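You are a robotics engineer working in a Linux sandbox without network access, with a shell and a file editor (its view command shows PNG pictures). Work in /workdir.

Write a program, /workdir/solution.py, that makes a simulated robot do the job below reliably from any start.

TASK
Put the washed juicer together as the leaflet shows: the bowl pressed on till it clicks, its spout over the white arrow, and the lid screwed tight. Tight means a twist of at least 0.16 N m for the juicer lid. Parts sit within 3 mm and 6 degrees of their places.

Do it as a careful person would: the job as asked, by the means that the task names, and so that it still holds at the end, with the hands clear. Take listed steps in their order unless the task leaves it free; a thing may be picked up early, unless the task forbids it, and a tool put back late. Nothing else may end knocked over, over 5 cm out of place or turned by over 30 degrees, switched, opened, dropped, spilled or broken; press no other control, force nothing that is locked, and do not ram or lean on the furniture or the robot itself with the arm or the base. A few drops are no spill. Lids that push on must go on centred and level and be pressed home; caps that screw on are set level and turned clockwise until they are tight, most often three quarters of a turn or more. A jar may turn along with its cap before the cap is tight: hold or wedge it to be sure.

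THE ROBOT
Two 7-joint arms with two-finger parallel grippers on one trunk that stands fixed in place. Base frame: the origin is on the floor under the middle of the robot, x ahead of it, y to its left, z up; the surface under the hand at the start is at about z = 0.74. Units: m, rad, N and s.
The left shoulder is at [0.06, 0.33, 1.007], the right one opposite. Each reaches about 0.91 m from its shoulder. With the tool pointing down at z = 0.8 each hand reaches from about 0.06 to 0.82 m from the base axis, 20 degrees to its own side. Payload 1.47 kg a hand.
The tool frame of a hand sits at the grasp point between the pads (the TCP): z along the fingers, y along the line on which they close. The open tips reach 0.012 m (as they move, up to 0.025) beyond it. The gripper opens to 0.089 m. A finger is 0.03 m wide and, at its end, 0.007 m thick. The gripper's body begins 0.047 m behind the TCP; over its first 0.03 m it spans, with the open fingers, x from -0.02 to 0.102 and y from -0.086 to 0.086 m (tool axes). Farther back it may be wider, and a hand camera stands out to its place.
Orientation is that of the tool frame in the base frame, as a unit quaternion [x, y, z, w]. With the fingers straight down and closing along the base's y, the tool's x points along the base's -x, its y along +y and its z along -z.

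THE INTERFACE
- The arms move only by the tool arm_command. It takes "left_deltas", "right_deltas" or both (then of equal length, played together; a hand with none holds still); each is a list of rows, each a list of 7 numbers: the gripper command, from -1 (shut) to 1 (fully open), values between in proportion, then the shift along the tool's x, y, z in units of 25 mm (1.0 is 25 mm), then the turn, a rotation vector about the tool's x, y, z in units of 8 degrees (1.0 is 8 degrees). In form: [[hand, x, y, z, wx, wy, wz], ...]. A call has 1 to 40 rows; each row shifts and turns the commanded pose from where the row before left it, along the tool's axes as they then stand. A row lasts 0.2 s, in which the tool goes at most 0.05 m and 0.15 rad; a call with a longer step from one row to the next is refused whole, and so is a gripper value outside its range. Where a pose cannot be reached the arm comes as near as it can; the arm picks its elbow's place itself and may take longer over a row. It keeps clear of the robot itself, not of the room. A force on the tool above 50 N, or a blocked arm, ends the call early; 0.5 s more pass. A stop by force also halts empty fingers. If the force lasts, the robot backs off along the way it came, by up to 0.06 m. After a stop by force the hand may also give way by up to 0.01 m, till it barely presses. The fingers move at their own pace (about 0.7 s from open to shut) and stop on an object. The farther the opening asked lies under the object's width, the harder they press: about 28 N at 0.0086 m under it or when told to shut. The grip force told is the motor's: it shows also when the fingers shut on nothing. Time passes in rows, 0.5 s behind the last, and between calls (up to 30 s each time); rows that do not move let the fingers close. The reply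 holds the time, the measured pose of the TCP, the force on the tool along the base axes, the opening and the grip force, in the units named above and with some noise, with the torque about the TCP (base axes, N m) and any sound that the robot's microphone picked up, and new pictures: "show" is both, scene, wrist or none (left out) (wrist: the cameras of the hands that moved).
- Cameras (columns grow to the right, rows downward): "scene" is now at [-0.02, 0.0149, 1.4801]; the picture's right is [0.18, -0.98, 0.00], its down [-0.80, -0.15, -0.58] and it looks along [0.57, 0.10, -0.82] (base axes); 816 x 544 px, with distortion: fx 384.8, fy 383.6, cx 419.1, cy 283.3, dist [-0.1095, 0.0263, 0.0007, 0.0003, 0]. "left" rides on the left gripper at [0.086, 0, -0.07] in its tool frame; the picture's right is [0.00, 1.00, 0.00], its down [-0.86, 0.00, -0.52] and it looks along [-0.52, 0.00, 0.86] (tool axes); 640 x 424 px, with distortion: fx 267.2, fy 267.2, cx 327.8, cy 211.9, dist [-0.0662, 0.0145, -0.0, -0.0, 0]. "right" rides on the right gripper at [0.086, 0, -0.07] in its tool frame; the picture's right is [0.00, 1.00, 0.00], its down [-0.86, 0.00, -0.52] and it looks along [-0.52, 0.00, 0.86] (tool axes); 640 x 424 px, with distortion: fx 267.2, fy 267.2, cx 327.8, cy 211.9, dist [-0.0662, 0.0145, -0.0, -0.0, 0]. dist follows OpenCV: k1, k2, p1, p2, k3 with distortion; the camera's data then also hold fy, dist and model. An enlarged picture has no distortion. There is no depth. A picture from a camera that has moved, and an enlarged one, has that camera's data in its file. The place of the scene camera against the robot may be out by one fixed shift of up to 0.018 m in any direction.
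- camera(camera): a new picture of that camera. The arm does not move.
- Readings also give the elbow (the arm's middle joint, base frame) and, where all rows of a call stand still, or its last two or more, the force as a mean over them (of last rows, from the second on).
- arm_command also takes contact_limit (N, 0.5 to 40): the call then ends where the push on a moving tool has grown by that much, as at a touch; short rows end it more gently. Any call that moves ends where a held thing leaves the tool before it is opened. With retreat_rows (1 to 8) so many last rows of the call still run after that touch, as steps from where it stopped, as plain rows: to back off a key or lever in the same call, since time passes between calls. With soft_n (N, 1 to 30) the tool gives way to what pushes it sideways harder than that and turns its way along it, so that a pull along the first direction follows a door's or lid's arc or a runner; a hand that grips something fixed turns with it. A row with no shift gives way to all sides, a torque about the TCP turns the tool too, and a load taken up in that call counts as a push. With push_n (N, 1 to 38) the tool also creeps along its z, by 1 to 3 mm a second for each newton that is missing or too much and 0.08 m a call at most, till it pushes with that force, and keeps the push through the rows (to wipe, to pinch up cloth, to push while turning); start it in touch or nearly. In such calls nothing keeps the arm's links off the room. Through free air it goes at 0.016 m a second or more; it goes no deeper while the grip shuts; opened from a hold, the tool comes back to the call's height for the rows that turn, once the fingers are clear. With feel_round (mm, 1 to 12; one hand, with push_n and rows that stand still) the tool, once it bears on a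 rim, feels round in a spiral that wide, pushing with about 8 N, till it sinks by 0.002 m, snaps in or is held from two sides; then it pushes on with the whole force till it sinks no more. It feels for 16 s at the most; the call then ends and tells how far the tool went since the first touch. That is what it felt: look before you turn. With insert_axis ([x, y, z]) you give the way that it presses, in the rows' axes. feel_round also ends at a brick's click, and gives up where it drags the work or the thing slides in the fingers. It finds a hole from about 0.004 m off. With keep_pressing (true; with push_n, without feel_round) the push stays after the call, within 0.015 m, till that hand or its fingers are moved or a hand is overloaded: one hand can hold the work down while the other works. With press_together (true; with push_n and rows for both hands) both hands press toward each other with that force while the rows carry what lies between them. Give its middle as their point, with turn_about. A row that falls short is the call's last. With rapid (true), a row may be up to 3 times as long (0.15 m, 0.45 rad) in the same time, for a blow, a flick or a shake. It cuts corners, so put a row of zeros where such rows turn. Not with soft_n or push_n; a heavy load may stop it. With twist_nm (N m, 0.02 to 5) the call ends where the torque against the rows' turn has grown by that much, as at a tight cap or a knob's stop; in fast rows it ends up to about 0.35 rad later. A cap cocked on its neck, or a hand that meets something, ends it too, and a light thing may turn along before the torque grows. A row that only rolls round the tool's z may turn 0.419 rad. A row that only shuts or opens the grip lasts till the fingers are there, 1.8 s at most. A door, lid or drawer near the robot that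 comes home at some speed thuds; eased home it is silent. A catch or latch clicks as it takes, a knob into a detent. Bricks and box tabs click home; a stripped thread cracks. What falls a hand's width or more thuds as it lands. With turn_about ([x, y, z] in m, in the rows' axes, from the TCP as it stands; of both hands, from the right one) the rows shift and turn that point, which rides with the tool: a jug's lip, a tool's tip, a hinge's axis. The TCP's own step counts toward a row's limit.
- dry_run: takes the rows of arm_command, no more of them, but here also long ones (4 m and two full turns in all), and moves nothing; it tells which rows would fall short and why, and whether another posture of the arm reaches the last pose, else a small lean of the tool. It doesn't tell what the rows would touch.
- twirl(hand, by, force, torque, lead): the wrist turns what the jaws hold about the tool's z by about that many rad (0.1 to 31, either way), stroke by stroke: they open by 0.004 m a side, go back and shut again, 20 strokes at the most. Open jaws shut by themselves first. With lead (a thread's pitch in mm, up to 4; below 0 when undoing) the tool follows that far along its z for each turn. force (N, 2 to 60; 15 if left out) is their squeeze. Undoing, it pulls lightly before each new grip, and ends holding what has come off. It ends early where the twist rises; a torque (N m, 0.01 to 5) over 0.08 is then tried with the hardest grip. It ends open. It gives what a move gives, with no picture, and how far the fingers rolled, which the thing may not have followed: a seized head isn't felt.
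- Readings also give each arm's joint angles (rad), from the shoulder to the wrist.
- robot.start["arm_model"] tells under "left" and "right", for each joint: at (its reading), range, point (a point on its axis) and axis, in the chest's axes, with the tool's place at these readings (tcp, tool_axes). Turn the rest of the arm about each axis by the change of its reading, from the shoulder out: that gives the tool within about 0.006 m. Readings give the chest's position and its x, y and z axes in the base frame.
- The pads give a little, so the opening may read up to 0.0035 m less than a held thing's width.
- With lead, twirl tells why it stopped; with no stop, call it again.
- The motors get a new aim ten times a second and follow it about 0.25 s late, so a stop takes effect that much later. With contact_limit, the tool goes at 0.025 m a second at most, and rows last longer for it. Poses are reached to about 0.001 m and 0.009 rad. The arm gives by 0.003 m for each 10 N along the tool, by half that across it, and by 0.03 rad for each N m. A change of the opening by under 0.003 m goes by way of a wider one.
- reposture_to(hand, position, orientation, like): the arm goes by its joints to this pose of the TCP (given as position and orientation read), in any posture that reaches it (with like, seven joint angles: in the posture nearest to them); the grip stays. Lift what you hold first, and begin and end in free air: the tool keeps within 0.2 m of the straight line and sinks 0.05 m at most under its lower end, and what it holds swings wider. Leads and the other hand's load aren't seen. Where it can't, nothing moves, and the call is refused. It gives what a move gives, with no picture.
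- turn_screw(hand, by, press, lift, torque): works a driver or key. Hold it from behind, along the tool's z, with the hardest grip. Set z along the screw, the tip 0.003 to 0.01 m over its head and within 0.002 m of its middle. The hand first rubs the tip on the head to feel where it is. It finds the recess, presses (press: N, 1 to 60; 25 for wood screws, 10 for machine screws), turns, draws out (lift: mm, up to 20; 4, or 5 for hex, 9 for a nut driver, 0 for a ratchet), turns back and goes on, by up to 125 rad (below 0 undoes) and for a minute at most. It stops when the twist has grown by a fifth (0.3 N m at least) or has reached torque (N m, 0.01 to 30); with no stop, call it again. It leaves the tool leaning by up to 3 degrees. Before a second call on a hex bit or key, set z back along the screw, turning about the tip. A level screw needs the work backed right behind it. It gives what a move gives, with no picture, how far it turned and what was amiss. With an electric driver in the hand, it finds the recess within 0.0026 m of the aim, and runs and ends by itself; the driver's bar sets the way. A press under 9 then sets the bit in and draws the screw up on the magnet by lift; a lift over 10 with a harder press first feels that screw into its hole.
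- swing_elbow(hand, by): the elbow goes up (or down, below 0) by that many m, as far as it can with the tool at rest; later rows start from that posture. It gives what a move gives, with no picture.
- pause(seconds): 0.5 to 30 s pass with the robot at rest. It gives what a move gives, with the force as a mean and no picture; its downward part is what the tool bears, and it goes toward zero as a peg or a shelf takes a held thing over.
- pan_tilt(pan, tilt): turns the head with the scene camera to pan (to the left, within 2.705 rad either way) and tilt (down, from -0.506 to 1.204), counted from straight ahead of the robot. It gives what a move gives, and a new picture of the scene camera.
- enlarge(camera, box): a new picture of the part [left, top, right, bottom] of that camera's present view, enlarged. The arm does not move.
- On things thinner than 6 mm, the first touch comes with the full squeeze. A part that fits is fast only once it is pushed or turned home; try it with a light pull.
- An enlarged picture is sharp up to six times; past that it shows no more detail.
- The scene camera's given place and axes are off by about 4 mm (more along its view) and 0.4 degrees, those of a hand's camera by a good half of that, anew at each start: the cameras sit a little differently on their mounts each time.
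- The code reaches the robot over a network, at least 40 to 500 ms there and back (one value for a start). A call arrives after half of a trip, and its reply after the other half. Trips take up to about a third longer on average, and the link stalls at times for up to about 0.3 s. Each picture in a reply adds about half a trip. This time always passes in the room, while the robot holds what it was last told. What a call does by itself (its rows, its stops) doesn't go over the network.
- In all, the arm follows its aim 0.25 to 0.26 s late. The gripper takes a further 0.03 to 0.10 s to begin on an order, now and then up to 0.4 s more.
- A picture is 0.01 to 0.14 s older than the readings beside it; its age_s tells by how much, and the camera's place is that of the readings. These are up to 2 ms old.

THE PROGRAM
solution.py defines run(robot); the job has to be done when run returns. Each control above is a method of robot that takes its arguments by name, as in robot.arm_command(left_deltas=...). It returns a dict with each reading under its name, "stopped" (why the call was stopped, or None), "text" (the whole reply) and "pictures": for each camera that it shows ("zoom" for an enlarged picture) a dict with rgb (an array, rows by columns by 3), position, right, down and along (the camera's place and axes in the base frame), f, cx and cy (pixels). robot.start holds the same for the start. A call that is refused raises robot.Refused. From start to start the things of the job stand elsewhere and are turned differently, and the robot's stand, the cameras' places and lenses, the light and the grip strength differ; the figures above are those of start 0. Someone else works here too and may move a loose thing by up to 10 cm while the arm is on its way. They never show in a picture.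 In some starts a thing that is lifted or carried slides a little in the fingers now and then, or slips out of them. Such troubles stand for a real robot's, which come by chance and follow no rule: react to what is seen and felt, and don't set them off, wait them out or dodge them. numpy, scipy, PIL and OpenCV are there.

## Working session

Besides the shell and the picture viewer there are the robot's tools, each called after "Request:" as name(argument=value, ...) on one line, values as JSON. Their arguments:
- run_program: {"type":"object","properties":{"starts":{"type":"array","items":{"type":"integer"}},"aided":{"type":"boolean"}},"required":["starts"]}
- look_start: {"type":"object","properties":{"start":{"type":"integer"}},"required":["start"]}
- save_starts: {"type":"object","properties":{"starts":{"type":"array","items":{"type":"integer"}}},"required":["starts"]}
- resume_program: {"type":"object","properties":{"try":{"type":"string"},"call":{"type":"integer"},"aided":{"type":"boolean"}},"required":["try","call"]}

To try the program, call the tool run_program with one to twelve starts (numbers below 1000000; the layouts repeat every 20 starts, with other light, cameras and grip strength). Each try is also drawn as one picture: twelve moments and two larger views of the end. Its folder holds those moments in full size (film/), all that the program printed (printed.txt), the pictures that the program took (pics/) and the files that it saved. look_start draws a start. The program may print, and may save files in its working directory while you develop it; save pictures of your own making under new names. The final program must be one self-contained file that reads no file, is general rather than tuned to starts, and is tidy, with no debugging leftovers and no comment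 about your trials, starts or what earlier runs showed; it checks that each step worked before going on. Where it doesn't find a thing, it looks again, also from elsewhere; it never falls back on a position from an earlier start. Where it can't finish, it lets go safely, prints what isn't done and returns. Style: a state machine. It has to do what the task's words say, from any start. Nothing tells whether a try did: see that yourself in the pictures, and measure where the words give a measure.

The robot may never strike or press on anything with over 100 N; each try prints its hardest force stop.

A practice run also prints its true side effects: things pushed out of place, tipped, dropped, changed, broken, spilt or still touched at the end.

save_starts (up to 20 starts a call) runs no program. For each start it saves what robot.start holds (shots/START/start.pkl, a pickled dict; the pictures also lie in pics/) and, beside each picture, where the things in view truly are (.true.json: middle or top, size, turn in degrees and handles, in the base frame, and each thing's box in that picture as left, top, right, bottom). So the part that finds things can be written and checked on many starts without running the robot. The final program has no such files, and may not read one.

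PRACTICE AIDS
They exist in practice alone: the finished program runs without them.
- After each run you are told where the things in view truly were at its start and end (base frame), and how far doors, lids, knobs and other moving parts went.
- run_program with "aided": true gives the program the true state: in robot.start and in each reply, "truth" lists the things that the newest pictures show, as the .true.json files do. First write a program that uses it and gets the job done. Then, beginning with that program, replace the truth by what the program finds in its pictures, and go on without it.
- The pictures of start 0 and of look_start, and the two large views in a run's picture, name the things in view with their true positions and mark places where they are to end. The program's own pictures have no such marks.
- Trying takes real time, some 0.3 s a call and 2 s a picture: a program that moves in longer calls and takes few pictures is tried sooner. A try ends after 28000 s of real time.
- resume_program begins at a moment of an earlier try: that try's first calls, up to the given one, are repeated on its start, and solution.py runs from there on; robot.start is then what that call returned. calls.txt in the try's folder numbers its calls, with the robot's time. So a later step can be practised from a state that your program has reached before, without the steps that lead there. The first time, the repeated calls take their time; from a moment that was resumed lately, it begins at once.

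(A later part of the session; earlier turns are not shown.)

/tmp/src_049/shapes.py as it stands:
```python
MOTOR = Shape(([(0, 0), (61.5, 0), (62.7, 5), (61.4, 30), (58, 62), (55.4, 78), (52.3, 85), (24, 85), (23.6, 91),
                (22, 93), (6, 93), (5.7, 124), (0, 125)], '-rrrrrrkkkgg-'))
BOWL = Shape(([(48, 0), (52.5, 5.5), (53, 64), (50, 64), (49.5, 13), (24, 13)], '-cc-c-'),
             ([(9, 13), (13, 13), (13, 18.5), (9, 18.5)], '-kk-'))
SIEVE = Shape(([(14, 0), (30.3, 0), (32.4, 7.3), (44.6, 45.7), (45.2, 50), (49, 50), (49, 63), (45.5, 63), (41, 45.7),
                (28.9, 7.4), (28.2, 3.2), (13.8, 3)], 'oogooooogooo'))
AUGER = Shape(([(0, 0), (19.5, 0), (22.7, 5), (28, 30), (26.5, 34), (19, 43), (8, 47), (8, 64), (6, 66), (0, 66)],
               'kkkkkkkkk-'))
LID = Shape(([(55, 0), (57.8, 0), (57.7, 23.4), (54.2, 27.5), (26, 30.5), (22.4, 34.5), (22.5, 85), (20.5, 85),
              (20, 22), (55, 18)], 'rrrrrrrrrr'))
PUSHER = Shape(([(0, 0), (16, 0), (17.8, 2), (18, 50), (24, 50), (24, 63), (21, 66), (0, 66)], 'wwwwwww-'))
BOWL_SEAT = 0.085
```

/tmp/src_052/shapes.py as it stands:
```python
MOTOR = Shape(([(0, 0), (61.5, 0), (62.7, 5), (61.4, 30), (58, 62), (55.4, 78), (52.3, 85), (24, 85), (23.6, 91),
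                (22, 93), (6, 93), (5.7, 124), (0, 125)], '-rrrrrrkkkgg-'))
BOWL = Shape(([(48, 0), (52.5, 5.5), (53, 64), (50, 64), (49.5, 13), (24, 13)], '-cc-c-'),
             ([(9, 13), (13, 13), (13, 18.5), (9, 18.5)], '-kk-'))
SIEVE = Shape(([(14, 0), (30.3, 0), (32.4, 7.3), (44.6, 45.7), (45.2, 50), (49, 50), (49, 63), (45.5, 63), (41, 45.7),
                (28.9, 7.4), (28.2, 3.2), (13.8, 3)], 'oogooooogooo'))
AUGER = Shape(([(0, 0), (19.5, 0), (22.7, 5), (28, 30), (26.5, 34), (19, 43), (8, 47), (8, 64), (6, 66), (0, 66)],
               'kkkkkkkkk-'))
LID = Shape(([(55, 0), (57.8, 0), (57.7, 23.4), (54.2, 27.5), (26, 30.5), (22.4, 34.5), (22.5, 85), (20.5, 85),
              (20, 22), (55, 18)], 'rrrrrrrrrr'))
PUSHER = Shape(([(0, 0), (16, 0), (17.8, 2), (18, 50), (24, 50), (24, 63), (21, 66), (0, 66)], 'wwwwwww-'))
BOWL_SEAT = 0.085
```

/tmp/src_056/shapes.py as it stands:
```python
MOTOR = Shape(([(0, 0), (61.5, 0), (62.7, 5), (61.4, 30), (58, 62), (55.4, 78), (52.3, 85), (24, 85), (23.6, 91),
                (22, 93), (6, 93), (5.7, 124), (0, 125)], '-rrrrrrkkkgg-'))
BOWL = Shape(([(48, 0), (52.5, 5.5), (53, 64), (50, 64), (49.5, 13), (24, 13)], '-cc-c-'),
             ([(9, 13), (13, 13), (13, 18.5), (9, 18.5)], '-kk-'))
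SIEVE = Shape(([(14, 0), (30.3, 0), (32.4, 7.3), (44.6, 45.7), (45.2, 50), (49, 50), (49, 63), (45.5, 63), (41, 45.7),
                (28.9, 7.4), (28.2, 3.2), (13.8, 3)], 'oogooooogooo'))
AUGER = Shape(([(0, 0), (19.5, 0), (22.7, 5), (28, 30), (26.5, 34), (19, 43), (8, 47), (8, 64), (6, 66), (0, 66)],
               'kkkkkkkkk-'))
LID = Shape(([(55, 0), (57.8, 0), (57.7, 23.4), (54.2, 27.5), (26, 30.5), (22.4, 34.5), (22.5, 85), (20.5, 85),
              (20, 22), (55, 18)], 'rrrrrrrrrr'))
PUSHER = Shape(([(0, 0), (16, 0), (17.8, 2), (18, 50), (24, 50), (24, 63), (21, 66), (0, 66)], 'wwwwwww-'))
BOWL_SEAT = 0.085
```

```bash
cd /workdir && sed -n 1270,1673p solution.py; ls src tools dev exp
```

```text
    # ------------------------------------------------------------ states: finding things

    def survey(self):
        for arm in (self.arm, *self.arms):
            arm.park()
        if not self.todo or self.rounds > self.MAX_ROUNDS:
            return self.report
        self.turn_head(0.0)
        view, before = self.enlarged(self.WORKSPACE), self.base.X
        self.surveys = (self.surveys[:1] if self.part.tried else []) + [view]
        if not self.locate(view, self.base, 5 * MM):
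            if not any(self.locate(self.turn_head(pan), self.base, 5 * MM) for pan in (0.4, -0.4)):
                raise Trouble('the motor is not to be seen')
        if before is not None and apart(before, self.base.X) < 8 * MM:
            self.base.X = before
        elif self.base.shape is MOTOR:
            self.arrow_known = False
        for part in sorted(self.todo, key=lambda p: -p.shape.radius):
            self.locate(view, part, 5 * MM, fallen=part is self.part and self.rounds >= 1)
        if not self.arrow_known:
            return self.read_arrow
        if any(arm.correction is None for arm in self.arms):
            return self.calibrate_hands
        self.table = Table(view, self.base.X, self.things(), self.table)
        return self.search if self.part.X is None else self.choose

    def read_arrow(self):
        view = self.enlarged(place(self.base.X, 1.2 * MOTOR.cage - 0.01 * UP))
        match = fit(view, MOTOR, self.base.X, freedoms((2 * MM, 2 * MM, 15 * MM), axes=view.T[:3, :3]), rounds=4)
        angle, seen = arrow_turn(view, match.X)
        if self.base.shown(match):
            self.head_shift = self.head_shift + (TABLE - match.X[2, 3]) * UP
            self.base.X = pose([*match.X[:2, 3], TABLE], match.X[:3, :3])
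            if seen > 0.3:
                self.base.X, self.arrow_known = self.base.X @ pose(R=rz(angle)), True
        return self.calibrate_hands

    def calibrate_hands(self):
        """Each hand camera looks at the motor from three sides, which shows how it sits on its mount."""
        for arm in self.arms:
            if arm.correction is not None and self.arrow_known:
                continue
            self.use(arm)
            views = []
            for roll, back in ((-2.2, 0.0), (0.0, 0.05), (2.2, 0.0)):
                arm.follow(arm.route(arm.T, viewpoint(arm, self.axis + BOWL_SEAT * UP, 0.105 + back, roll, back), 0.95))
                views.append(arm.look())
            correction, X, seen = calibrate(views, self.base.X)
            if seen < 0.8 * self.base.edges:
                raise Trouble('the motor has moved')
            if arm is self.arms[0] and arm.correction is None:
                self.head_shift = self.head_shift + X[:3, 3] - self.axis
            arm.correction, self.base.X = correction, X
            angle, seen = max((arrow_turn(view, X) for view in views), key=lambda found: found[1])
            if seen > 0.3 and not self.arrow_known:
                self.base.X, self.arrow_known = X @ pose(R=rz(angle)), True
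        if not self.arrow_known:
            raise Trouble('the arrow is not to be seen')
        return self.survey

    def search(self):
        """Looks for the part round the juicer with the hands, then to both sides with the head."""
        for arm in self.arms:
            self.use(arm)
            side = np.sign(arm.shoulder[1])
            for ahead, aside, roll in ((0.06, 0.15, 2.0), (0.06, 0.15, -2.0), (-0.12, 0.15, 0.0), (0.0, 0.3, 0.0)):
                T = viewpoint(arm, self.axis + [ahead, side * aside, 0], 0.27, side * roll)
                path = self.planner().free_path(arm, arm.T, T, arm.width)
                if path:
                    arm.follow(path)
                    if self.locate(arm.look(), self.part, 5 * MM, fallen=True):
                        return self.choose
        self.arm.park()
        for pan in (0.0, -0.35, 0.35):
            self.turn_head(pan)
            if self.locate(self.enlarged(self.WORKSPACE @ rz(pan).T), self.part, 5 * MM, fallen=True):
                return self.choose
        self.part.missed_at = ()
        self.rounds += self.MAX_ROUNDS // 2
        raise Trouble(f'the {self.part.name} is not to be seen')

    # ------------------------------------------------------------ states: fetching a part

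    def choose(self):
        planner, seat = self.planner(), moved(self.base.X, self.part.seat * UP)
        for plans in (planner.to_seat(self.arms, seat), planner.to_table(self.arms), planner.shoves(self.arms)):
            for plan in cheapest(plans, 15):
                if planner.workable(plan):
                    self.plan, self.misses = plan, 0
                    self.part.tried += (self.part.X @ plan.grasp,)
                    self.use(plan.arm)
                    return self.approach
        self.part.missed_at += (place(self.part.X, self.part.shape.middle),)
        self.part.X = None
        self.rounds += 1
        raise Trouble(f'no way to take hold of the {self.part.name}')

    def approach(self):
        arm, plan = self.arm, self.plan
        path = self.planner().free_path(arm, arm.T, hover(arm, self.part.X @ plan.grasp), plan.grip.opening)
        if not path:
            raise Trouble('the way to the part is not free')
        arm.set_opening(plan.grip.opening)
        arm.follow(path)
        return self.plan_anew() if self.watch(8 * MM) > 12 * MM else self.close_in

    def close_in(self):
        arm, part, grasp = self.arm, self.part, self.plan.grasp
        for _ in range(4):
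            if arm.feel(arm.within_reach(backed(part.X @ grasp, 0.04)), 5):
                raise Trouble('the hand touched something')
            shift = self.watch(3 * MM)
            if shift < 12 * MM:
                arm.follow([arm.within_reach(backed(part.X @ grasp, 0.035))])
                touched = arm.feel(part.X @ grasp, 4)
                shift = self.watch(3 * MM)
                off = place(inverse(part.X @ grasp), arm.T[:3, 3])
                if shift < 4 * MM and np.linalg.norm(off) < 6 * MM:
                    return self.shove if self.plan.grip is FINGERTIPS else self.take_hold
                arm.follow([arm.within_reach(backed(arm.T, 0.04))], 0.015)
                if touched and shift < 4 * MM:
                    raise Trouble('the fingers touched something')
            if shift > 12 * MM:
                return self.plan_anew()
        raise Trouble(f'the {part.name} does not stay in place')

    def plan_anew(self):
        self.arm.follow([self.arm.within_reach(backed(self.arm.T, 0, max(0.0, TABLE + 0.16 - self.arm.T[2, 3])))])
        self.rounds += 0.25
        return self.survey if self.rounds > self.MAX_ROUNDS else self.choose

    def shove(self):
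        self.arm.feel(self.arm.within_reach(self.plan.goal @ self.plan.grasp), 4)
        return self.let_go

    def take_hold(self):
        arm, part, plan = self.arm, self.part, self.plan
        arm.move_fingers(0)
        if not 0.5 * plan.grip.width < arm.width < plan.grip.width + 9 * MM or arm.width < plan.grip.width - 9 * MM:
            raise Trouble(f'the fingers did not close on the {part.name}')
        match = follow_up(arm.look(), part.shape, part.X, self.things(part), 2 * MM)
        part.X = match.X if part.shown(match, 0.7) else part.X
        plan.grasp, arm.holding = inverse(part.X) @ arm.T, plan.grip.width
        if arm.feel(backed(arm.T, 0, 8 * MM), 8):
            if plan.seating and abs(self.height_over_seat()) < part.slack + 4 * MM:
                return self.fasten
            raise Trouble(f'the {part.name} is stuck')
        return self.carry

    def carry(self):
        arm, plan, planner = self.arm, self.plan, self.planner()
        above = planner.above_goal(plan)
        beside = arm.within_reach(moved(above, -0.07 * above[:3, 0] * [1, 1, 0]))
        inward = planner.inward_path(arm, plan.grasp, plan.grip.width) if plan.seating else []
        for lead, end in [(inward, beside), ([], beside)] * plan.seating + [([], above)]:
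            path = planner.carry_path(arm, lead[-1] if lead else arm.T, end, plan.grasp, plan.grip.width)
            if path and (end is above or arm.can_follow(lead + path + [above])):
                arm.follow(lead + path, 0.03)
                return self.align if plan.seating else self.set_down
        raise Trouble(f'the way for the {self.part.name} is not free')

    def set_down(self):
        arm, plan = self.arm, self.plan
        self.look_in_hand()
        for height in (0.02, -6 * MM):
            if arm.feel(arm.within_reach(backed(plan.goal @ plan.grasp, 0, height)), 3):
                break
        return self.let_go

    def let_go(self):
        self.arm.move_fingers(self.plan.grip.opening)
        self.arm.follow([self.arm.within_reach(backed(self.arm.T, 0.05))], 0.015)
        self.part.X = None
        self.rounds += 1
        return self.survey

    # ------------------------------------------------------------ states: putting a part in

    def align(self):
        """Measures the part and the stack in one picture, so that the errors of camera and arm cancel."""
        arm, plan, base = self.arm, self.plan, self.base
        view, X = self.look_in_hand()
        match = follow_up(view, base.shape, base.X, [(self.part.shape, X)], 2.5 * MM)
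        if base.shown(match, 0.5):
            base.X = pose([*match.X[:2, 3], TABLE], base.X[:3, :3])
        elif not self.misses:
            raise Trouble('the juicer is not where it was')
        plan.goal = pose([*self.axis[:2], TABLE + self.part.seat], plan.goal[:3, :3])
        heights = [base.shape.height - self.part.seat + 0.012] + [0.012] * (self.part.shape is BOWL)
        for height in heights:
            T = backed(plan.goal @ plan.grasp, 0, height)
            if height == heights[0]:
                arm.follow(arm.route(arm.T, T, T[2, 3]), 0.02)
            elif arm.feel(T, 4):
                break
            self.look_in_hand()
            arm.follow([arm.within_reach(backed(plan.goal @ plan.grasp, 0, height - 2 * MM))], 0.02)
        return self.insert

    def insert(self):
        """Lowers the part till it touches. Where that is too early, it aims anew, and in the end feels round.
        The hand lets the chute guide the pusher, since a side load up there levers the bowl off."""
        arm, plan = self.arm, self.plan
        guided = {'soft_n': 1} if self.part.shape is PUSHER else {}
        for last in (False, False, True):
            arm.feel(backed(plan.goal @ plan.grasp, 0, -4 * MM), 4, **guided)
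            height = self.height_over_seat()
            if height < self.part.slack:
                return self.fasten
            if guided and height < self.base.shape.height - self.part.seat:
                plan.goal[:2, 3] = (arm.T @ inverse(plan.grasp))[:2, 3]
            if not last:
                arm.follow([backed(arm.T, 0, 6 * MM)], 4 * MM)
            elif self.misses:
                arm.press(8, 3, feel_round=4)
            if plan.grip.radius:
                self.look_in_hand()
            if not last:
                arm.follow([backed(plan.goal @ plan.grasp, 0, height + 4 * MM)], 4 * MM)
        return self.fasten if self.height_over_seat() < self.part.slack else self.try_again

    def try_again(self):
        self.misses += 1
        if self.arm.feel(self.arm.within_reach(backed(self.arm.T, 0, self.planner().above_goal(self.plan)[2, 3]
                                                      - self.arm.T[2, 3])), 10):
            raise Trouble(f'the {self.part.name} is stuck')
        if self.misses > 2:
            raise Trouble(f'the {self.part.name} does not go in')
        return self.carry

    def fasten(self):
        return {BOWL: self.press_bowl, AUGER: self.key_auger, LID: self.screw_lid}.get(self.part.shape, self.release)

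    def press_bowl(self):
        for force in (12, 20, 30):
            if not self.bowl_caught:
                self.arm.press(force, 6)
        return self.release if self.bowl_caught else self.try_again

    def key_auger(self):
        """Turns the auger under a light push till it drops onto the shaft and meets it, then back into its play."""
        arm = self.arm
        sign = max((-1, 1), key=lambda sign: arm.room_to_turn(sign, self.axis, arm.ROLL))
        for feel_round in (False, True):
            if feel_round:
                arm.press(8, 3, feel_round=3)
                sign = -sign
            room = min(arm.room_to_turn(sign, self.axis, arm.ROLL), 70 * DEG)
            if arm.twist(sign * room, 3 * DEG, self.axis, push_n=5, soft_n=1, twist_nm=0.12):
                arm.twist(-sign * 19 * DEG, 4 * DEG, self.axis, still=4, push_n=5, soft_n=1)
            if self.height_over_seat() < 5 * MM:
                return self.release
        return self.try_again

    def screw_lid(self):
        """Turns the lid slowly under a light push. The hand gives way, since a side load levers the bowl off."""
        arm = self.arm
        while self.lid_turn < 4 * math.pi:
            if self.lid_turn > math.pi and not self.bowl_caught:
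                return self.refit_bowl
            if arm.room_to_turn(-1, self.axis, arm.ROLL - 0.4) < 15 * DEG:
                self.grip_lid_anew(1)
            room, before = arm.room_to_turn(-1, self.axis, arm.ROLL - 0.4), heading(arm.T)
            met = arm.twist(-room, 3.5 * DEG, self.axis, push_n=5, soft_n=1, twist_nm=0.14)
            self.lid_turn += max((before - heading(arm.T) + 0.2) % (2 * math.pi) - 0.2, 30 * DEG)
            if met:
                return self.tighten_lid
        return self.unscrew_lid

    def tighten_lid(self):
        arm = self.arm
        for _ in range(12):
            if not self.bowl_caught:
                break
            if arm.room_to_turn(-1, self.axis, arm.ROLL) < 4 * DEG:
                self.grip_lid_anew(1)
            arm.twist(-2 * DEG, DEG, self.axis, still=3)
            if arm.torque[2] + np.cross(arm.T[:3, 3] - self.axis, arm.force)[2] > self.TIGHT:
                return self.release if self.height_over_seat() < 3.5 * MM else self.unscrew_lid
        return self.screw_lid

    def unscrew_lid(self):
        arm = self.arm
        while self.lid_turn > -0.5:
            if arm.room_to_turn(1, self.axis, arm.ROLL - 0.4) < 15 * DEG:
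                self.grip_lid_anew(-1)
            room = min(arm.room_to_turn(1, self.axis, arm.ROLL - 0.4), self.lid_turn + 0.6)
            arm.twist(room, 3.5 * DEG, self.axis, push_n=2, soft_n=1)
            self.lid_turn -= max(room, 15 * DEG)
        self.lid_turn = 0.0
        return self.try_again

    def grip_lid_anew(self, sign):
        """Opens, turns the hand that way and shuts it again, in stages, since a knock can free the bowl's catch."""
        arm, width = self.arm, self.arm.width
        pads = place(arm.T, PAD * UP)
        angle = sign * min(arm.room_to_turn(sign, pads, arm.ROLL), math.pi)
        path = [turned(arm.T, share * angle * UP, pads) for share in np.linspace(0, 1, 23)]
        arm.move_fingers(width + 0.018)
        arm.follow(path)
        arm.follow(path[-1:])
        for opening in (width + 4.2 * MM, width + 0.7 * MM, 0):
            arm.move_fingers(opening, soft_n=1)
        arm.holding = self.plan.grip.width

    def refit_bowl(self):
        """Lifts the loosened bowl a little by the lid, turns its spout back over the arrow and presses it on."""
        arm, low = self.arm, self.arm.T[2, 3]
        for _ in range(5):
            if arm.T[2, 3] < low + 3 * MM:
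                arm.follow([backed(arm.T, 0, 4 * MM)])
        for _ in range(2):
            view = self.enlarged(place(self.base.X, 2 * MOTOR.cage - 0.04 * UP))
            angle, seen = arrow_turn(view, self.base.X)
            self.base.X = self.base.X @ pose(R=rz(angle * (seen > 0.4 and abs(angle) > 4 * DEG)))
            angle, seen = max((spout_turn(view, moved(self.base.X, (BOWL_SEAT + lift * MM) * UP)) for lift in range(7)),
                              key=lambda found: found[1])
            if seen > 0.3 and abs(angle) > 1.5 * DEG:
                back = -angle % (2 * math.pi)
                arm.twist(back if back < arm.room_to_turn(1, self.axis, arm.ROLL) else back - 2 * math.pi,
                          3.5 * DEG, self.axis, soft_n=1)
        arm.feel(backed(arm.T, 0, low - 4 * MM - arm.T[2, 3]), 6)
        if not self.bowl_caught:
            arm.press(12, 6, soft_n=1)
        if not self.bowl_caught:
            raise Trouble('the bowl has come off its catch')
        self.lid_turn = min(self.lid_turn, 2 * math.pi)
        return self.screw_lid

    def release(self):
        arm = self.arm
        arm.move_fingers(self.plan.grip.width + 0.016)
        arm.follow([backed(arm.T, 0, 0.03), arm.within_reach(backed(arm.T, 0, 0.06))], 0.015)
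        return self.check

    def check(self):
        part, base, view = self.part, self.base, self.arm.look()
        match = fit(view, part.shape, self.plan.goal, tumbling(self.plan.goal, 2 * MM, 2 * MM, 1.5 * DEG),
                    [(base.shape, base.X)])
        if not part.shown(match, 0.45) or displacement(part.shape, self.plan.goal, match.X) > 5 * MM:
            raise Trouble(f'the {part.name} does not sit in its place')
        if part.shape is BOWL:
            angle, seen = spout_turn(view, self.plan.goal, self.loose(), 12 * DEG)
            if seen > 0.3 and abs(angle) > 6 * DEG:
                self.faults.append('the spout is not over the arrow')
            self.nozzles = [moved(X, part.seat * UP) for X in NOZZLE_POSES]
        base.shape, base.edges = base.shape.carrying(part.shape, part.seat), min(base.edges, part.edges)
        self.todo.pop(0)
        self.rounds = 0
        return self.survey

    # ------------------------------------------------------------ states: when something went wrong

    def recover(self):
        arm = self.arm
        if arm.holding and not self.plan.seating:
            return self.lower
        if arm.holding and apart(arm.T @ inverse(self.plan.grasp), self.plan.goal) > self.part.slack + 4 * MM:
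            return self.put_back
        if self.plan and self.todo and not arm.parked:
            self.part.X = None
            arm.move_fingers(self.plan.grip.opening)
            arm.feel(arm.within_reach(backed(arm.T, 0.035, 0.015)), 15)
        return self.survey

    def put_back(self):
        arm, planner, held = self.arm, self.planner(), self.plan
        held.seating = False
        whence = Plan(5 * tilt(self.part.X), arm, held.grip, held.grasp, self.part.X, False)
        for plan in cheapest([whence, *planner.set_downs(arm, held.grip, held.grasp, planner.spots())], 4):
            path = planner.carry_path(arm, arm.T, planner.above_goal(plan), plan.grasp, plan.grip.width)
            if path and arm.can_follow(path):
                if arm.feel(arm.within_reach(backed(arm.T, 0, 0.01)), 10):
                    break
                self.plan = plan
                return self.carry
        return self.lower

    def lower(self):
        """Lowers what is held straight down until it rests on something."""
        self.arm.feel(backed(self.arm.T, 0, TABLE + 0.03 - self.arm.T[2, 3]), 3)
        return self.let_go

    def report(self):
        faults = self.faults + [f'the {part.name} is not in its place' for part in self.todo]
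        if self.nozzles and not self.bowl_caught:
            faults.append('the bowl has come off its catch')
        print('Not done: ' + '; '.join(faults) + '.' if faults else 'The juicer is put together.')


def viewpoint(arm, point, distance, roll, back=0.0):
    """A pose of the hand that far from the point and aimed at it, leaning no more than its reach asks."""
    toward = azimuth(point - arm.shoulder)
    for lean in np.arange(0, 55, 5) * DEG:
        R = turn(lean * level(toward - math.pi / 2)) @ rz(toward + math.pi + roll) @ DOWN
        T = pose(point - distance * R[:, 2] - back * R[:, 0], R)
        if arm.spare(T) > 0.02:
            break
    return arm.within_reach(T)


def run(robot):
    Assembly(robot).run()
dev:
aim.py
arr.py
branch.py
cand_058.py
drops.py
e1.py
e10.py
e2.py
e3.py
e4.py
e5.py
e6.py
e7.py
e8.py
e9.py
e_lid.py
e_lid2.py
e_sv.py
exp_close.py
exp_push.py
exp_tight.py
fp.py
fp2.py
good_037.py
good_047.py
good_052.py
good_056.py
good_059.py
inw.py
lean.py
lib0.py
lib1.py
moves.py
r120.py
sh.py
shv.py
slips.py
top.py
tp.py
wrap.py
x1.py

exp:

src:
a_geometry.py
b_vision.py
c_finding.py
d_arms.py
e_planning.py
f_states.py
shapes.py

tools:
build.py
bundle.py
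bundle2.py
cams.pkl
cams2.pkl
data.py
drops.py
ed.py
lint.py
mont.py
prof.py
sumry.py
vis.py
```

```bash
cd /workdir && ls runs/059_start195/pics | grep png | awk 'NR>55' | tr '\n' ' '; echo; cat tools/mont.py; cat tools/ed.py; cat tools/build.py; cat tools/sumry.py; cat dev/r120.py; cat dev/wrap.py
```

```text
174_right.png 177_right.png 180_right.png 182_right.png 186_right.png 188_right.png 196_right.png 200_scene.png 201_zoom.png 204_left.png 206_left.png 209_left.png 211_left.png 216_left.png 218_left.png 231_left.png 233_left.png 263_left.png 266_scene.png 267_zoom.png 270_right.png 272_right.png 275_right.png 277_right.png 286_scene.png 287_zoom.png 290_right.png 292_right.png 295_right.png 297_right.png 301_right.png 308_scene.png 309_zoom.png 311_left.png 313_left.png 315_left.png 317_left.png 322_right.png 324_right.png 327_right.png 328_right.png 334_scene.png 335_zoom.png 337_left.png 339_left.png 341_left.png 343_left.png 348_right.png 350_right.png 353_right.png 354_right.png 359_scene.png 360_zoom.png 362_left.png 364_left.png 366_left.png 368_left.png 373_right.png 375_right.png 377_right.png 379_right.png 382_scene.png 383_zoom.png 384_scene.png 385_zoom.png 386_scene.png 387_zoom.png 388_scene.png 389_zoom.png 391_left.png 393_left.png 395_left.png 397_left.png 401_right.png 404_right.png 407_right.png 408_right.png 
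import sys,cv2,numpy as np
# mont.py out cols width files...
out=sys.argv[1]; cols=int(sys.argv[2]); w=int(sys.argv[3])
ims=[]
for f in sys.argv[4:]:
    im=cv2.imread(f); h=int(im.shape[0]*w/im.shape[1]); im=cv2.resize(im,(w,h),interpolation=cv2.INTER_AREA if w<im.shape[1] else cv2.INTER_CUBIC)
    cv2.putText(im,'/'.join(f.split('/')[-3:]).replace('/pics','').replace('.png',''),(3,14),0,0.45,(0,255,255),1)
    ims.append(im)
H=max(i.shape[0] for i in ims)
ims=[np.pad(i,((0,H-i.shape[0]),(0,0),(0,0))) for i in ims]
while len(ims)%cols: ims.append(ims[0]*0)
cv2.imwrite(out,np.vstack([np.hstack(ims[i:i+cols]) for i in range(0,len(ims),cols)]))
def sub(f,a,b,n=1):
    f='/workdir/src/'+{'a':'a_geometry','b':'b_vision','c':'c_finding','d':'d_arms','e':'e_planning','f':'f_states'}[f]+'.py' if len(f)==1 else f
    s=open(f).read(); assert s.count(a)>=1,(f,a); assert n!=1 or s.count(a)==1,(f,a,s.count(a)); open(f,'w').write(s.replace(a,b))
def between(f,a,z,b):
    """replace from the start of a up to the start of z"""
    f='/workdir/src/'+{'a':'a_geometry','b':'b_vision','c':'c_finding','d':'d_arms','e':'e_planning','f':'f_states'}[f]+'.py' if len(f)==1 else f
    s=open(f).read(); assert s.count(a)==1,(f,a,s.count(a)); i=s.index(a); j=s.index(z,i+1); open(f,'w').write(s[:i]+b+s[j:])
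import sys,glob
src=''.join(open(f).read() for f in sorted(glob.glob('/workdir/src/[a-z]_*.py'))).replace('#SHAPES#',open('/workdir/src/shapes.py').read())
src+=''.join(open('/workdir/dev/%s.py'%a).read() for a in sys.argv[1:])
compile(src,'solution.py','exec'); open('/workdir/solution.py','w').write(src); print(src.count('\n'),'lines')
import sys,glob,re,pickle,numpy as np
for d in sorted(glob.glob('/workdir/runs/%s*'%sys.argv[1])):
    try: t=open(d+'/trace.txt').read().split('\n')
    except Exception: continue
    ev=[re.sub(r'\s+',' ',l)[:130] for l in t if '!!' in l or 'pop' in l or 'try_agai' in l or 'limit at' in l or 'Traceback' in l or 'refit' in l or 'unscrew' in l or 'thud' in l or 'search' in l[:22]]
    F=[np.hypot(*eval(m)[:2]) for l in t for m in re.findall(r' f (\[.*?\])',l)]
    ih=[np.abs(np.array(m.split(),float)) for l in t for m in re.findall(r'in hand err \[(.*?)\]',l)]
    tq=re.findall(r'tighten_.*over (\S+) tq (\S+).*turn (\d+)',"\n".join(t))
    pl=re.findall(r'choose +(\w)\w+ +(\w) .*seat(\d) lam(\d+)',"\n".join(t))
    print(d.split('/')[-1],t[-2].split()[:2],'Fmax %.1f'%max(F+[0]),'inhand',np.max(ih,0) if ih else '',tq,' '.join('%s%s%s%s'%(a,b.upper(),'' if c=='1' else '*',d if d!='0' else '') for a,b,c,d in pl))
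    for e in ev[:8]: print('     ',e)
import sys,json; sys.path.insert(0,'/workdir/tools')
from vis import *
def P(run,n):
    p=json.load(open(f'/workdir/runs/{run}/pics/{n}.json')); p['rgb']=cv2.imread(f'/workdir/runs/{run}/pics/{n}.png')[...,::-1]; return p
import pickle
st=pickle.load(open(sorted(glob.glob('/workdir/shots/*/start.pkl'))[0],'rb'))
class R:
    start=st; Refused=RuntimeError
A=Assembly(R())
run='047_start120'
v=View(P(run,'005_zoom')); print(A.locate(v,A.base,5*MM),A.axis)
shift=np.array([0.57,-0.025,0.74])-A.axis; A.base.X=pose([0.57,-0.025,0.74],rz(math.pi))
for n,done in (('005',0),('030',0),('065',1),('099',2),('101',2)):
    while 5-len(A.todo)<done:
        p=A.todo.pop(0); A.base.shape=A.base.shape.carrying(p.shape,p.seat); A.nozzles=[moved(X,BOWL_SEAT*UP) for X in NOZZLE_POSES]
    v=View(P(run,n+'_zoom')); v.T=moved(v.T,shift)
    for part in sorted(A.todo,key=lambda p:-p.shape.radius):
        ok=A.locate(v,part,5*MM,fallen=n=='101' and part is A.part); print(n,part.name,ok,None if part.X is None else (np.round(part.X[:3,3],3),round(tilt(part.X)/DEG)))
    if n!='005':
        A.table=Table(v,A.base.X,A.things(),A.table); print('leaflet',A.table.leaflet,A.table.edge)
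for a in A.arms: a.T=a.aim=a.rest; a.can_follow=lambda p:True
pl=A.planner(); seat=moved(A.base.X,A.part.seat*UP)
for plans in (pl.to_seat(A.arms,seat),pl.to_table(A.arms)):
    for plan in cheapest(plans,15):
        arm,pick=plan.arm,A.part.X@plan.grasp
        print(round(plan.cost,2),arm.side,plan.seating,round(180-tilt(plan.grasp)/DEG),'there',bool(pl.free_path(arm,arm.T,hover(arm,pick),plan.grip.opening)),'onward',bool(pl.carry_path(arm,pick,pl.above_goal(plan),plan.grasp,plan.grip.width)))


# ======================= development wrapper (not part of the final program)
import pickle, traceback, time as _time
class Spy:
    def __init__(s, robot):
        s.r=robot; s.start=robot.start; s.Refused=robot.Refused; s.LOG=[]; s.truth={}; s.last=robot.start; s.tag='start'; s.name=None; s.n=0; s.out=open('trace.txt','w'); s.take(robot.start,'start'); s.hook=None
    def say(s,*a): print('%3d %6.1f'%(s.n,s.last['time']),*a,file=s.out); s.out.flush()
    def take(s,r,call):
        for t in r.get('truth') or []: s.truth[t['name'].replace('juicer ','')]=t
        if 'left_position' in r: s.last=r
        ex=[l for l in r['text'].split('\n') if l.startswith('heard') or 'out of reach' in l or 'fall short' in l]
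        st=r.get('stopped')
        if s.tag in('screw_lid','key_auger','refit_bowl') and call=='arm_command':
            h='left' if r['left_grip_width']<r['right_grip_width'] else 'right'; s.say('      f',r[h+'_force'],r[h+'_wrist_torque'],np.round(np.array(r[h+'_position'])*1e3,1))
        if ex or (st and 'as much as was asked' not in st): s.say('    ..',call,[e[:150] for e in ex],(st or '')[:130])
        for c,p in (r.get('pictures') or {}).items():
            q=dict(p); q['rgb']=cv2.imencode('.png',p['rgb'])[1]
            s.LOG.append(dict(tag=s.tag,name=s.name,n=s.n,cam=c,pic=q,truth=dict(s.truth),seen=[t['name'] for t in r.get('truth') or []],state={k:v for k,v in s.last.items() if k not in ('pictures','truth','arm_model')}))
    def __getattr__(s,k):
        def call(**kw):
            r=getattr(s.r,k)(**kw); s.n+=1; s.take(r,k); return r
        return call
def _true(spy,n):
    t=spy.truth.get(n)
    if not t: return None
    c=np.array(t['centre'])
    if n=='bowl' and t['tilt']<10: c=c+rz(t['yaw']*DEG)@[-0.0110,0.0212,0]
    return c,t['tilt'],t['yaw']
def _watch(A,spy):
    def traced(name):
        f=getattr(Assembly,name)
        def g(self):
            spy.tag=name; spy.name=self.todo[0].name if self.todo else None; k=len(spy.LOG); t0=_time.process_time()
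            try:
                h=globals().get('HOOK')
                nxt=h(self,spy,name) if h else None
                return nxt or f(self)
            except Exception as e:
                spy.say('  !!',name,repr(e)[:200]); raise
            finally:
                s='%-8s %-6s %s'%(name[:8],spy.name,self.arm.side[0]); p=self.todo[0] if self.todo else None
                if p and p.name==spy.name:
                    X=self.arm.T@inverse(self.plan.grasp) if self.arm.holding else p.X
                    if X is not None:
                        m=place(X,p.shape.middle); s+=' at %s t%.0f'%(np.round(m*1e3).astype(int),tilt(X)/DEG); tr=_true(spy,p.name)
                        if tr and len(spy.LOG)>k and name!='align':
                            s+=' err %s t%d'%(np.round((m-tr[0])*1e3,1),tr[1])
                            if p.name=='bowl': s+=' yaw %.1f'%(wrap(azimuth(X[:3,0])-(tr[2]-90)*DEG)/DEG)
                    if self.arm.holding: s+=' w %.1f over %.1f'%(self.arm.width*1e3,self.height_over_seat()*1e3)
                if name=="choose" and self.plan and p.X is not None:
                    P=self.plan; T=p.X@P.grasp; U=P.goal@P.grasp
                    s+=' plan c%.1f seat%d lam%.0f lean %.0f/%.0f roll %.1f/%.1f goal %s t%.0f'%(P.cost,P.seating,180-tilt(P.grasp)/DEG,180-tilt(T)/DEG,180-tilt(U)/DEG,P.arm.roll(T),P.arm.roll(U),np.round(P.goal[:3,3],2),tilt(P.goal)/DEG)
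                if name in('calibrate_hands','read_arrow'): s+=' motor %s %.1f'%(np.round(self.axis*1e3,1),wrap(azimuth(self.base.X[:3,0])-np.pi)/DEG)
                if name=='survey' and self.table: s+=' leaflet %.3f edge %.3f front %.3f'%(self.table.leaflet,self.table.edge,self.table.front)
                if name.endswith('lid') or name=='key_auger': s+=' tq %.2f F %s turn %.0f'%(self.arm.torque[2],self.arm.force,self.lid_turn/DEG)
                spy.say(s,'(%.1fs)'%(_time.process_time()-t0))
                for e in spy.LOG[k:]: e['X']={q.name:q.X for q in (self.base,*self.todo)}; e['corr']={a.side:a.correction for a in self.arms}; e['shift']=self.head_shift
        g.__name__=name; return g
    names='survey read_arrow calibrate_hands search choose approach close_in shove take_hold carry set_down let_go align insert try_again press_bowl key_auger screw_lid tighten_lid refit_bowl unscrew_lid release check recover put_back lower'.split()
    def look_in_hand(self):
        v,X=A.look_in_hand(self); tr=_true(spy,self.part.name); m=place(X,self.part.shape.middle)
        if tr: spy.say('    in hand err %s tilt %.1f/%d'%(np.round((m-tr[0])*1e3,1),tilt(X)/DEG,tr[1]))
        return v,X
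    return type('Traced',(A,),dict({n:traced(n) for n in names if hasattr(A,n)},look_in_hand=look_in_hand))
def run(robot):
    spy=Spy(robot)
    try: _watch(Assembly,spy)(spy).run()
    except Exception: spy.say(traceback.format_exc()); print('CRASH')
    finally: pickle.dump(spy.LOG,open('log.pkl','wb'))
```

```bash
cd /workdir && P=runs/059_start195/pics; python3 tools/mont.py /tmp/m.png 3 520 $P/297_right.png $P/301_right.png $P/309_zoom.png $P/313_left.png $P/322_right.png $P/324_right.png $P/327_right.png $P/383_zoom.png $P/387_zoom.png; cat tools/vis.py | head -60
```

```text
import sys; sys.path.insert(0,'/workdir/tools')
from data import load,pic,runs,tool,true,sheet
import glob
_src=''.join(open(f).read() for f in sorted(glob.glob('/workdir/src/[a-z]_*.py'))).replace('#SHAPES#',open('/workdir/src/shapes.py').read())
open('/tmp/built.py','w').write(_src)
exec(compile(_src,'/tmp/built.py','exec'))
SH=dict(motor=MOTOR,bowl=BOWL,sieve=SIEVE,auger=AUGER,lid=LID,pusher=PUSHER)
def overlay(rgb,view,shape,X,k=2,pad=25,col=(255,255,0),others=(),gamma=0.75):
    o=Outline(view,shape,X,others)
    if len(o.uv)==0: return np.zeros((50,50,3),np.uint8)
    lo=np.maximum(o.uv.min(0)-pad,0).astype(int); hi=np.minimum(o.uv.max(0)+pad,view.size).astype(int)
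    if k is None: k=380/max(hi-lo)
    im=(255*(rgb[lo[1]:hi[1],lo[0]:hi[0],::-1]/255.)**gamma).astype(np.uint8)
    im=cv2.resize(im,None,fx=k,fy=k,interpolation=cv2.INTER_CUBIC)
    for u,v in (o.uv-lo+0.5)*k-0.5: cv2.circle(im,(int(u*16),int(v*16)),14,col,-1,cv2.LINE_AA,4)
    return im
def mkview(e,corr=np.eye(4)):
    p=pic(e); h=e['cam']
    return View(p,corr,gripper_covers(tool(e),e['state'][h+'_grip_width']) if h in ('left','right') else ()),p['rgb']
```

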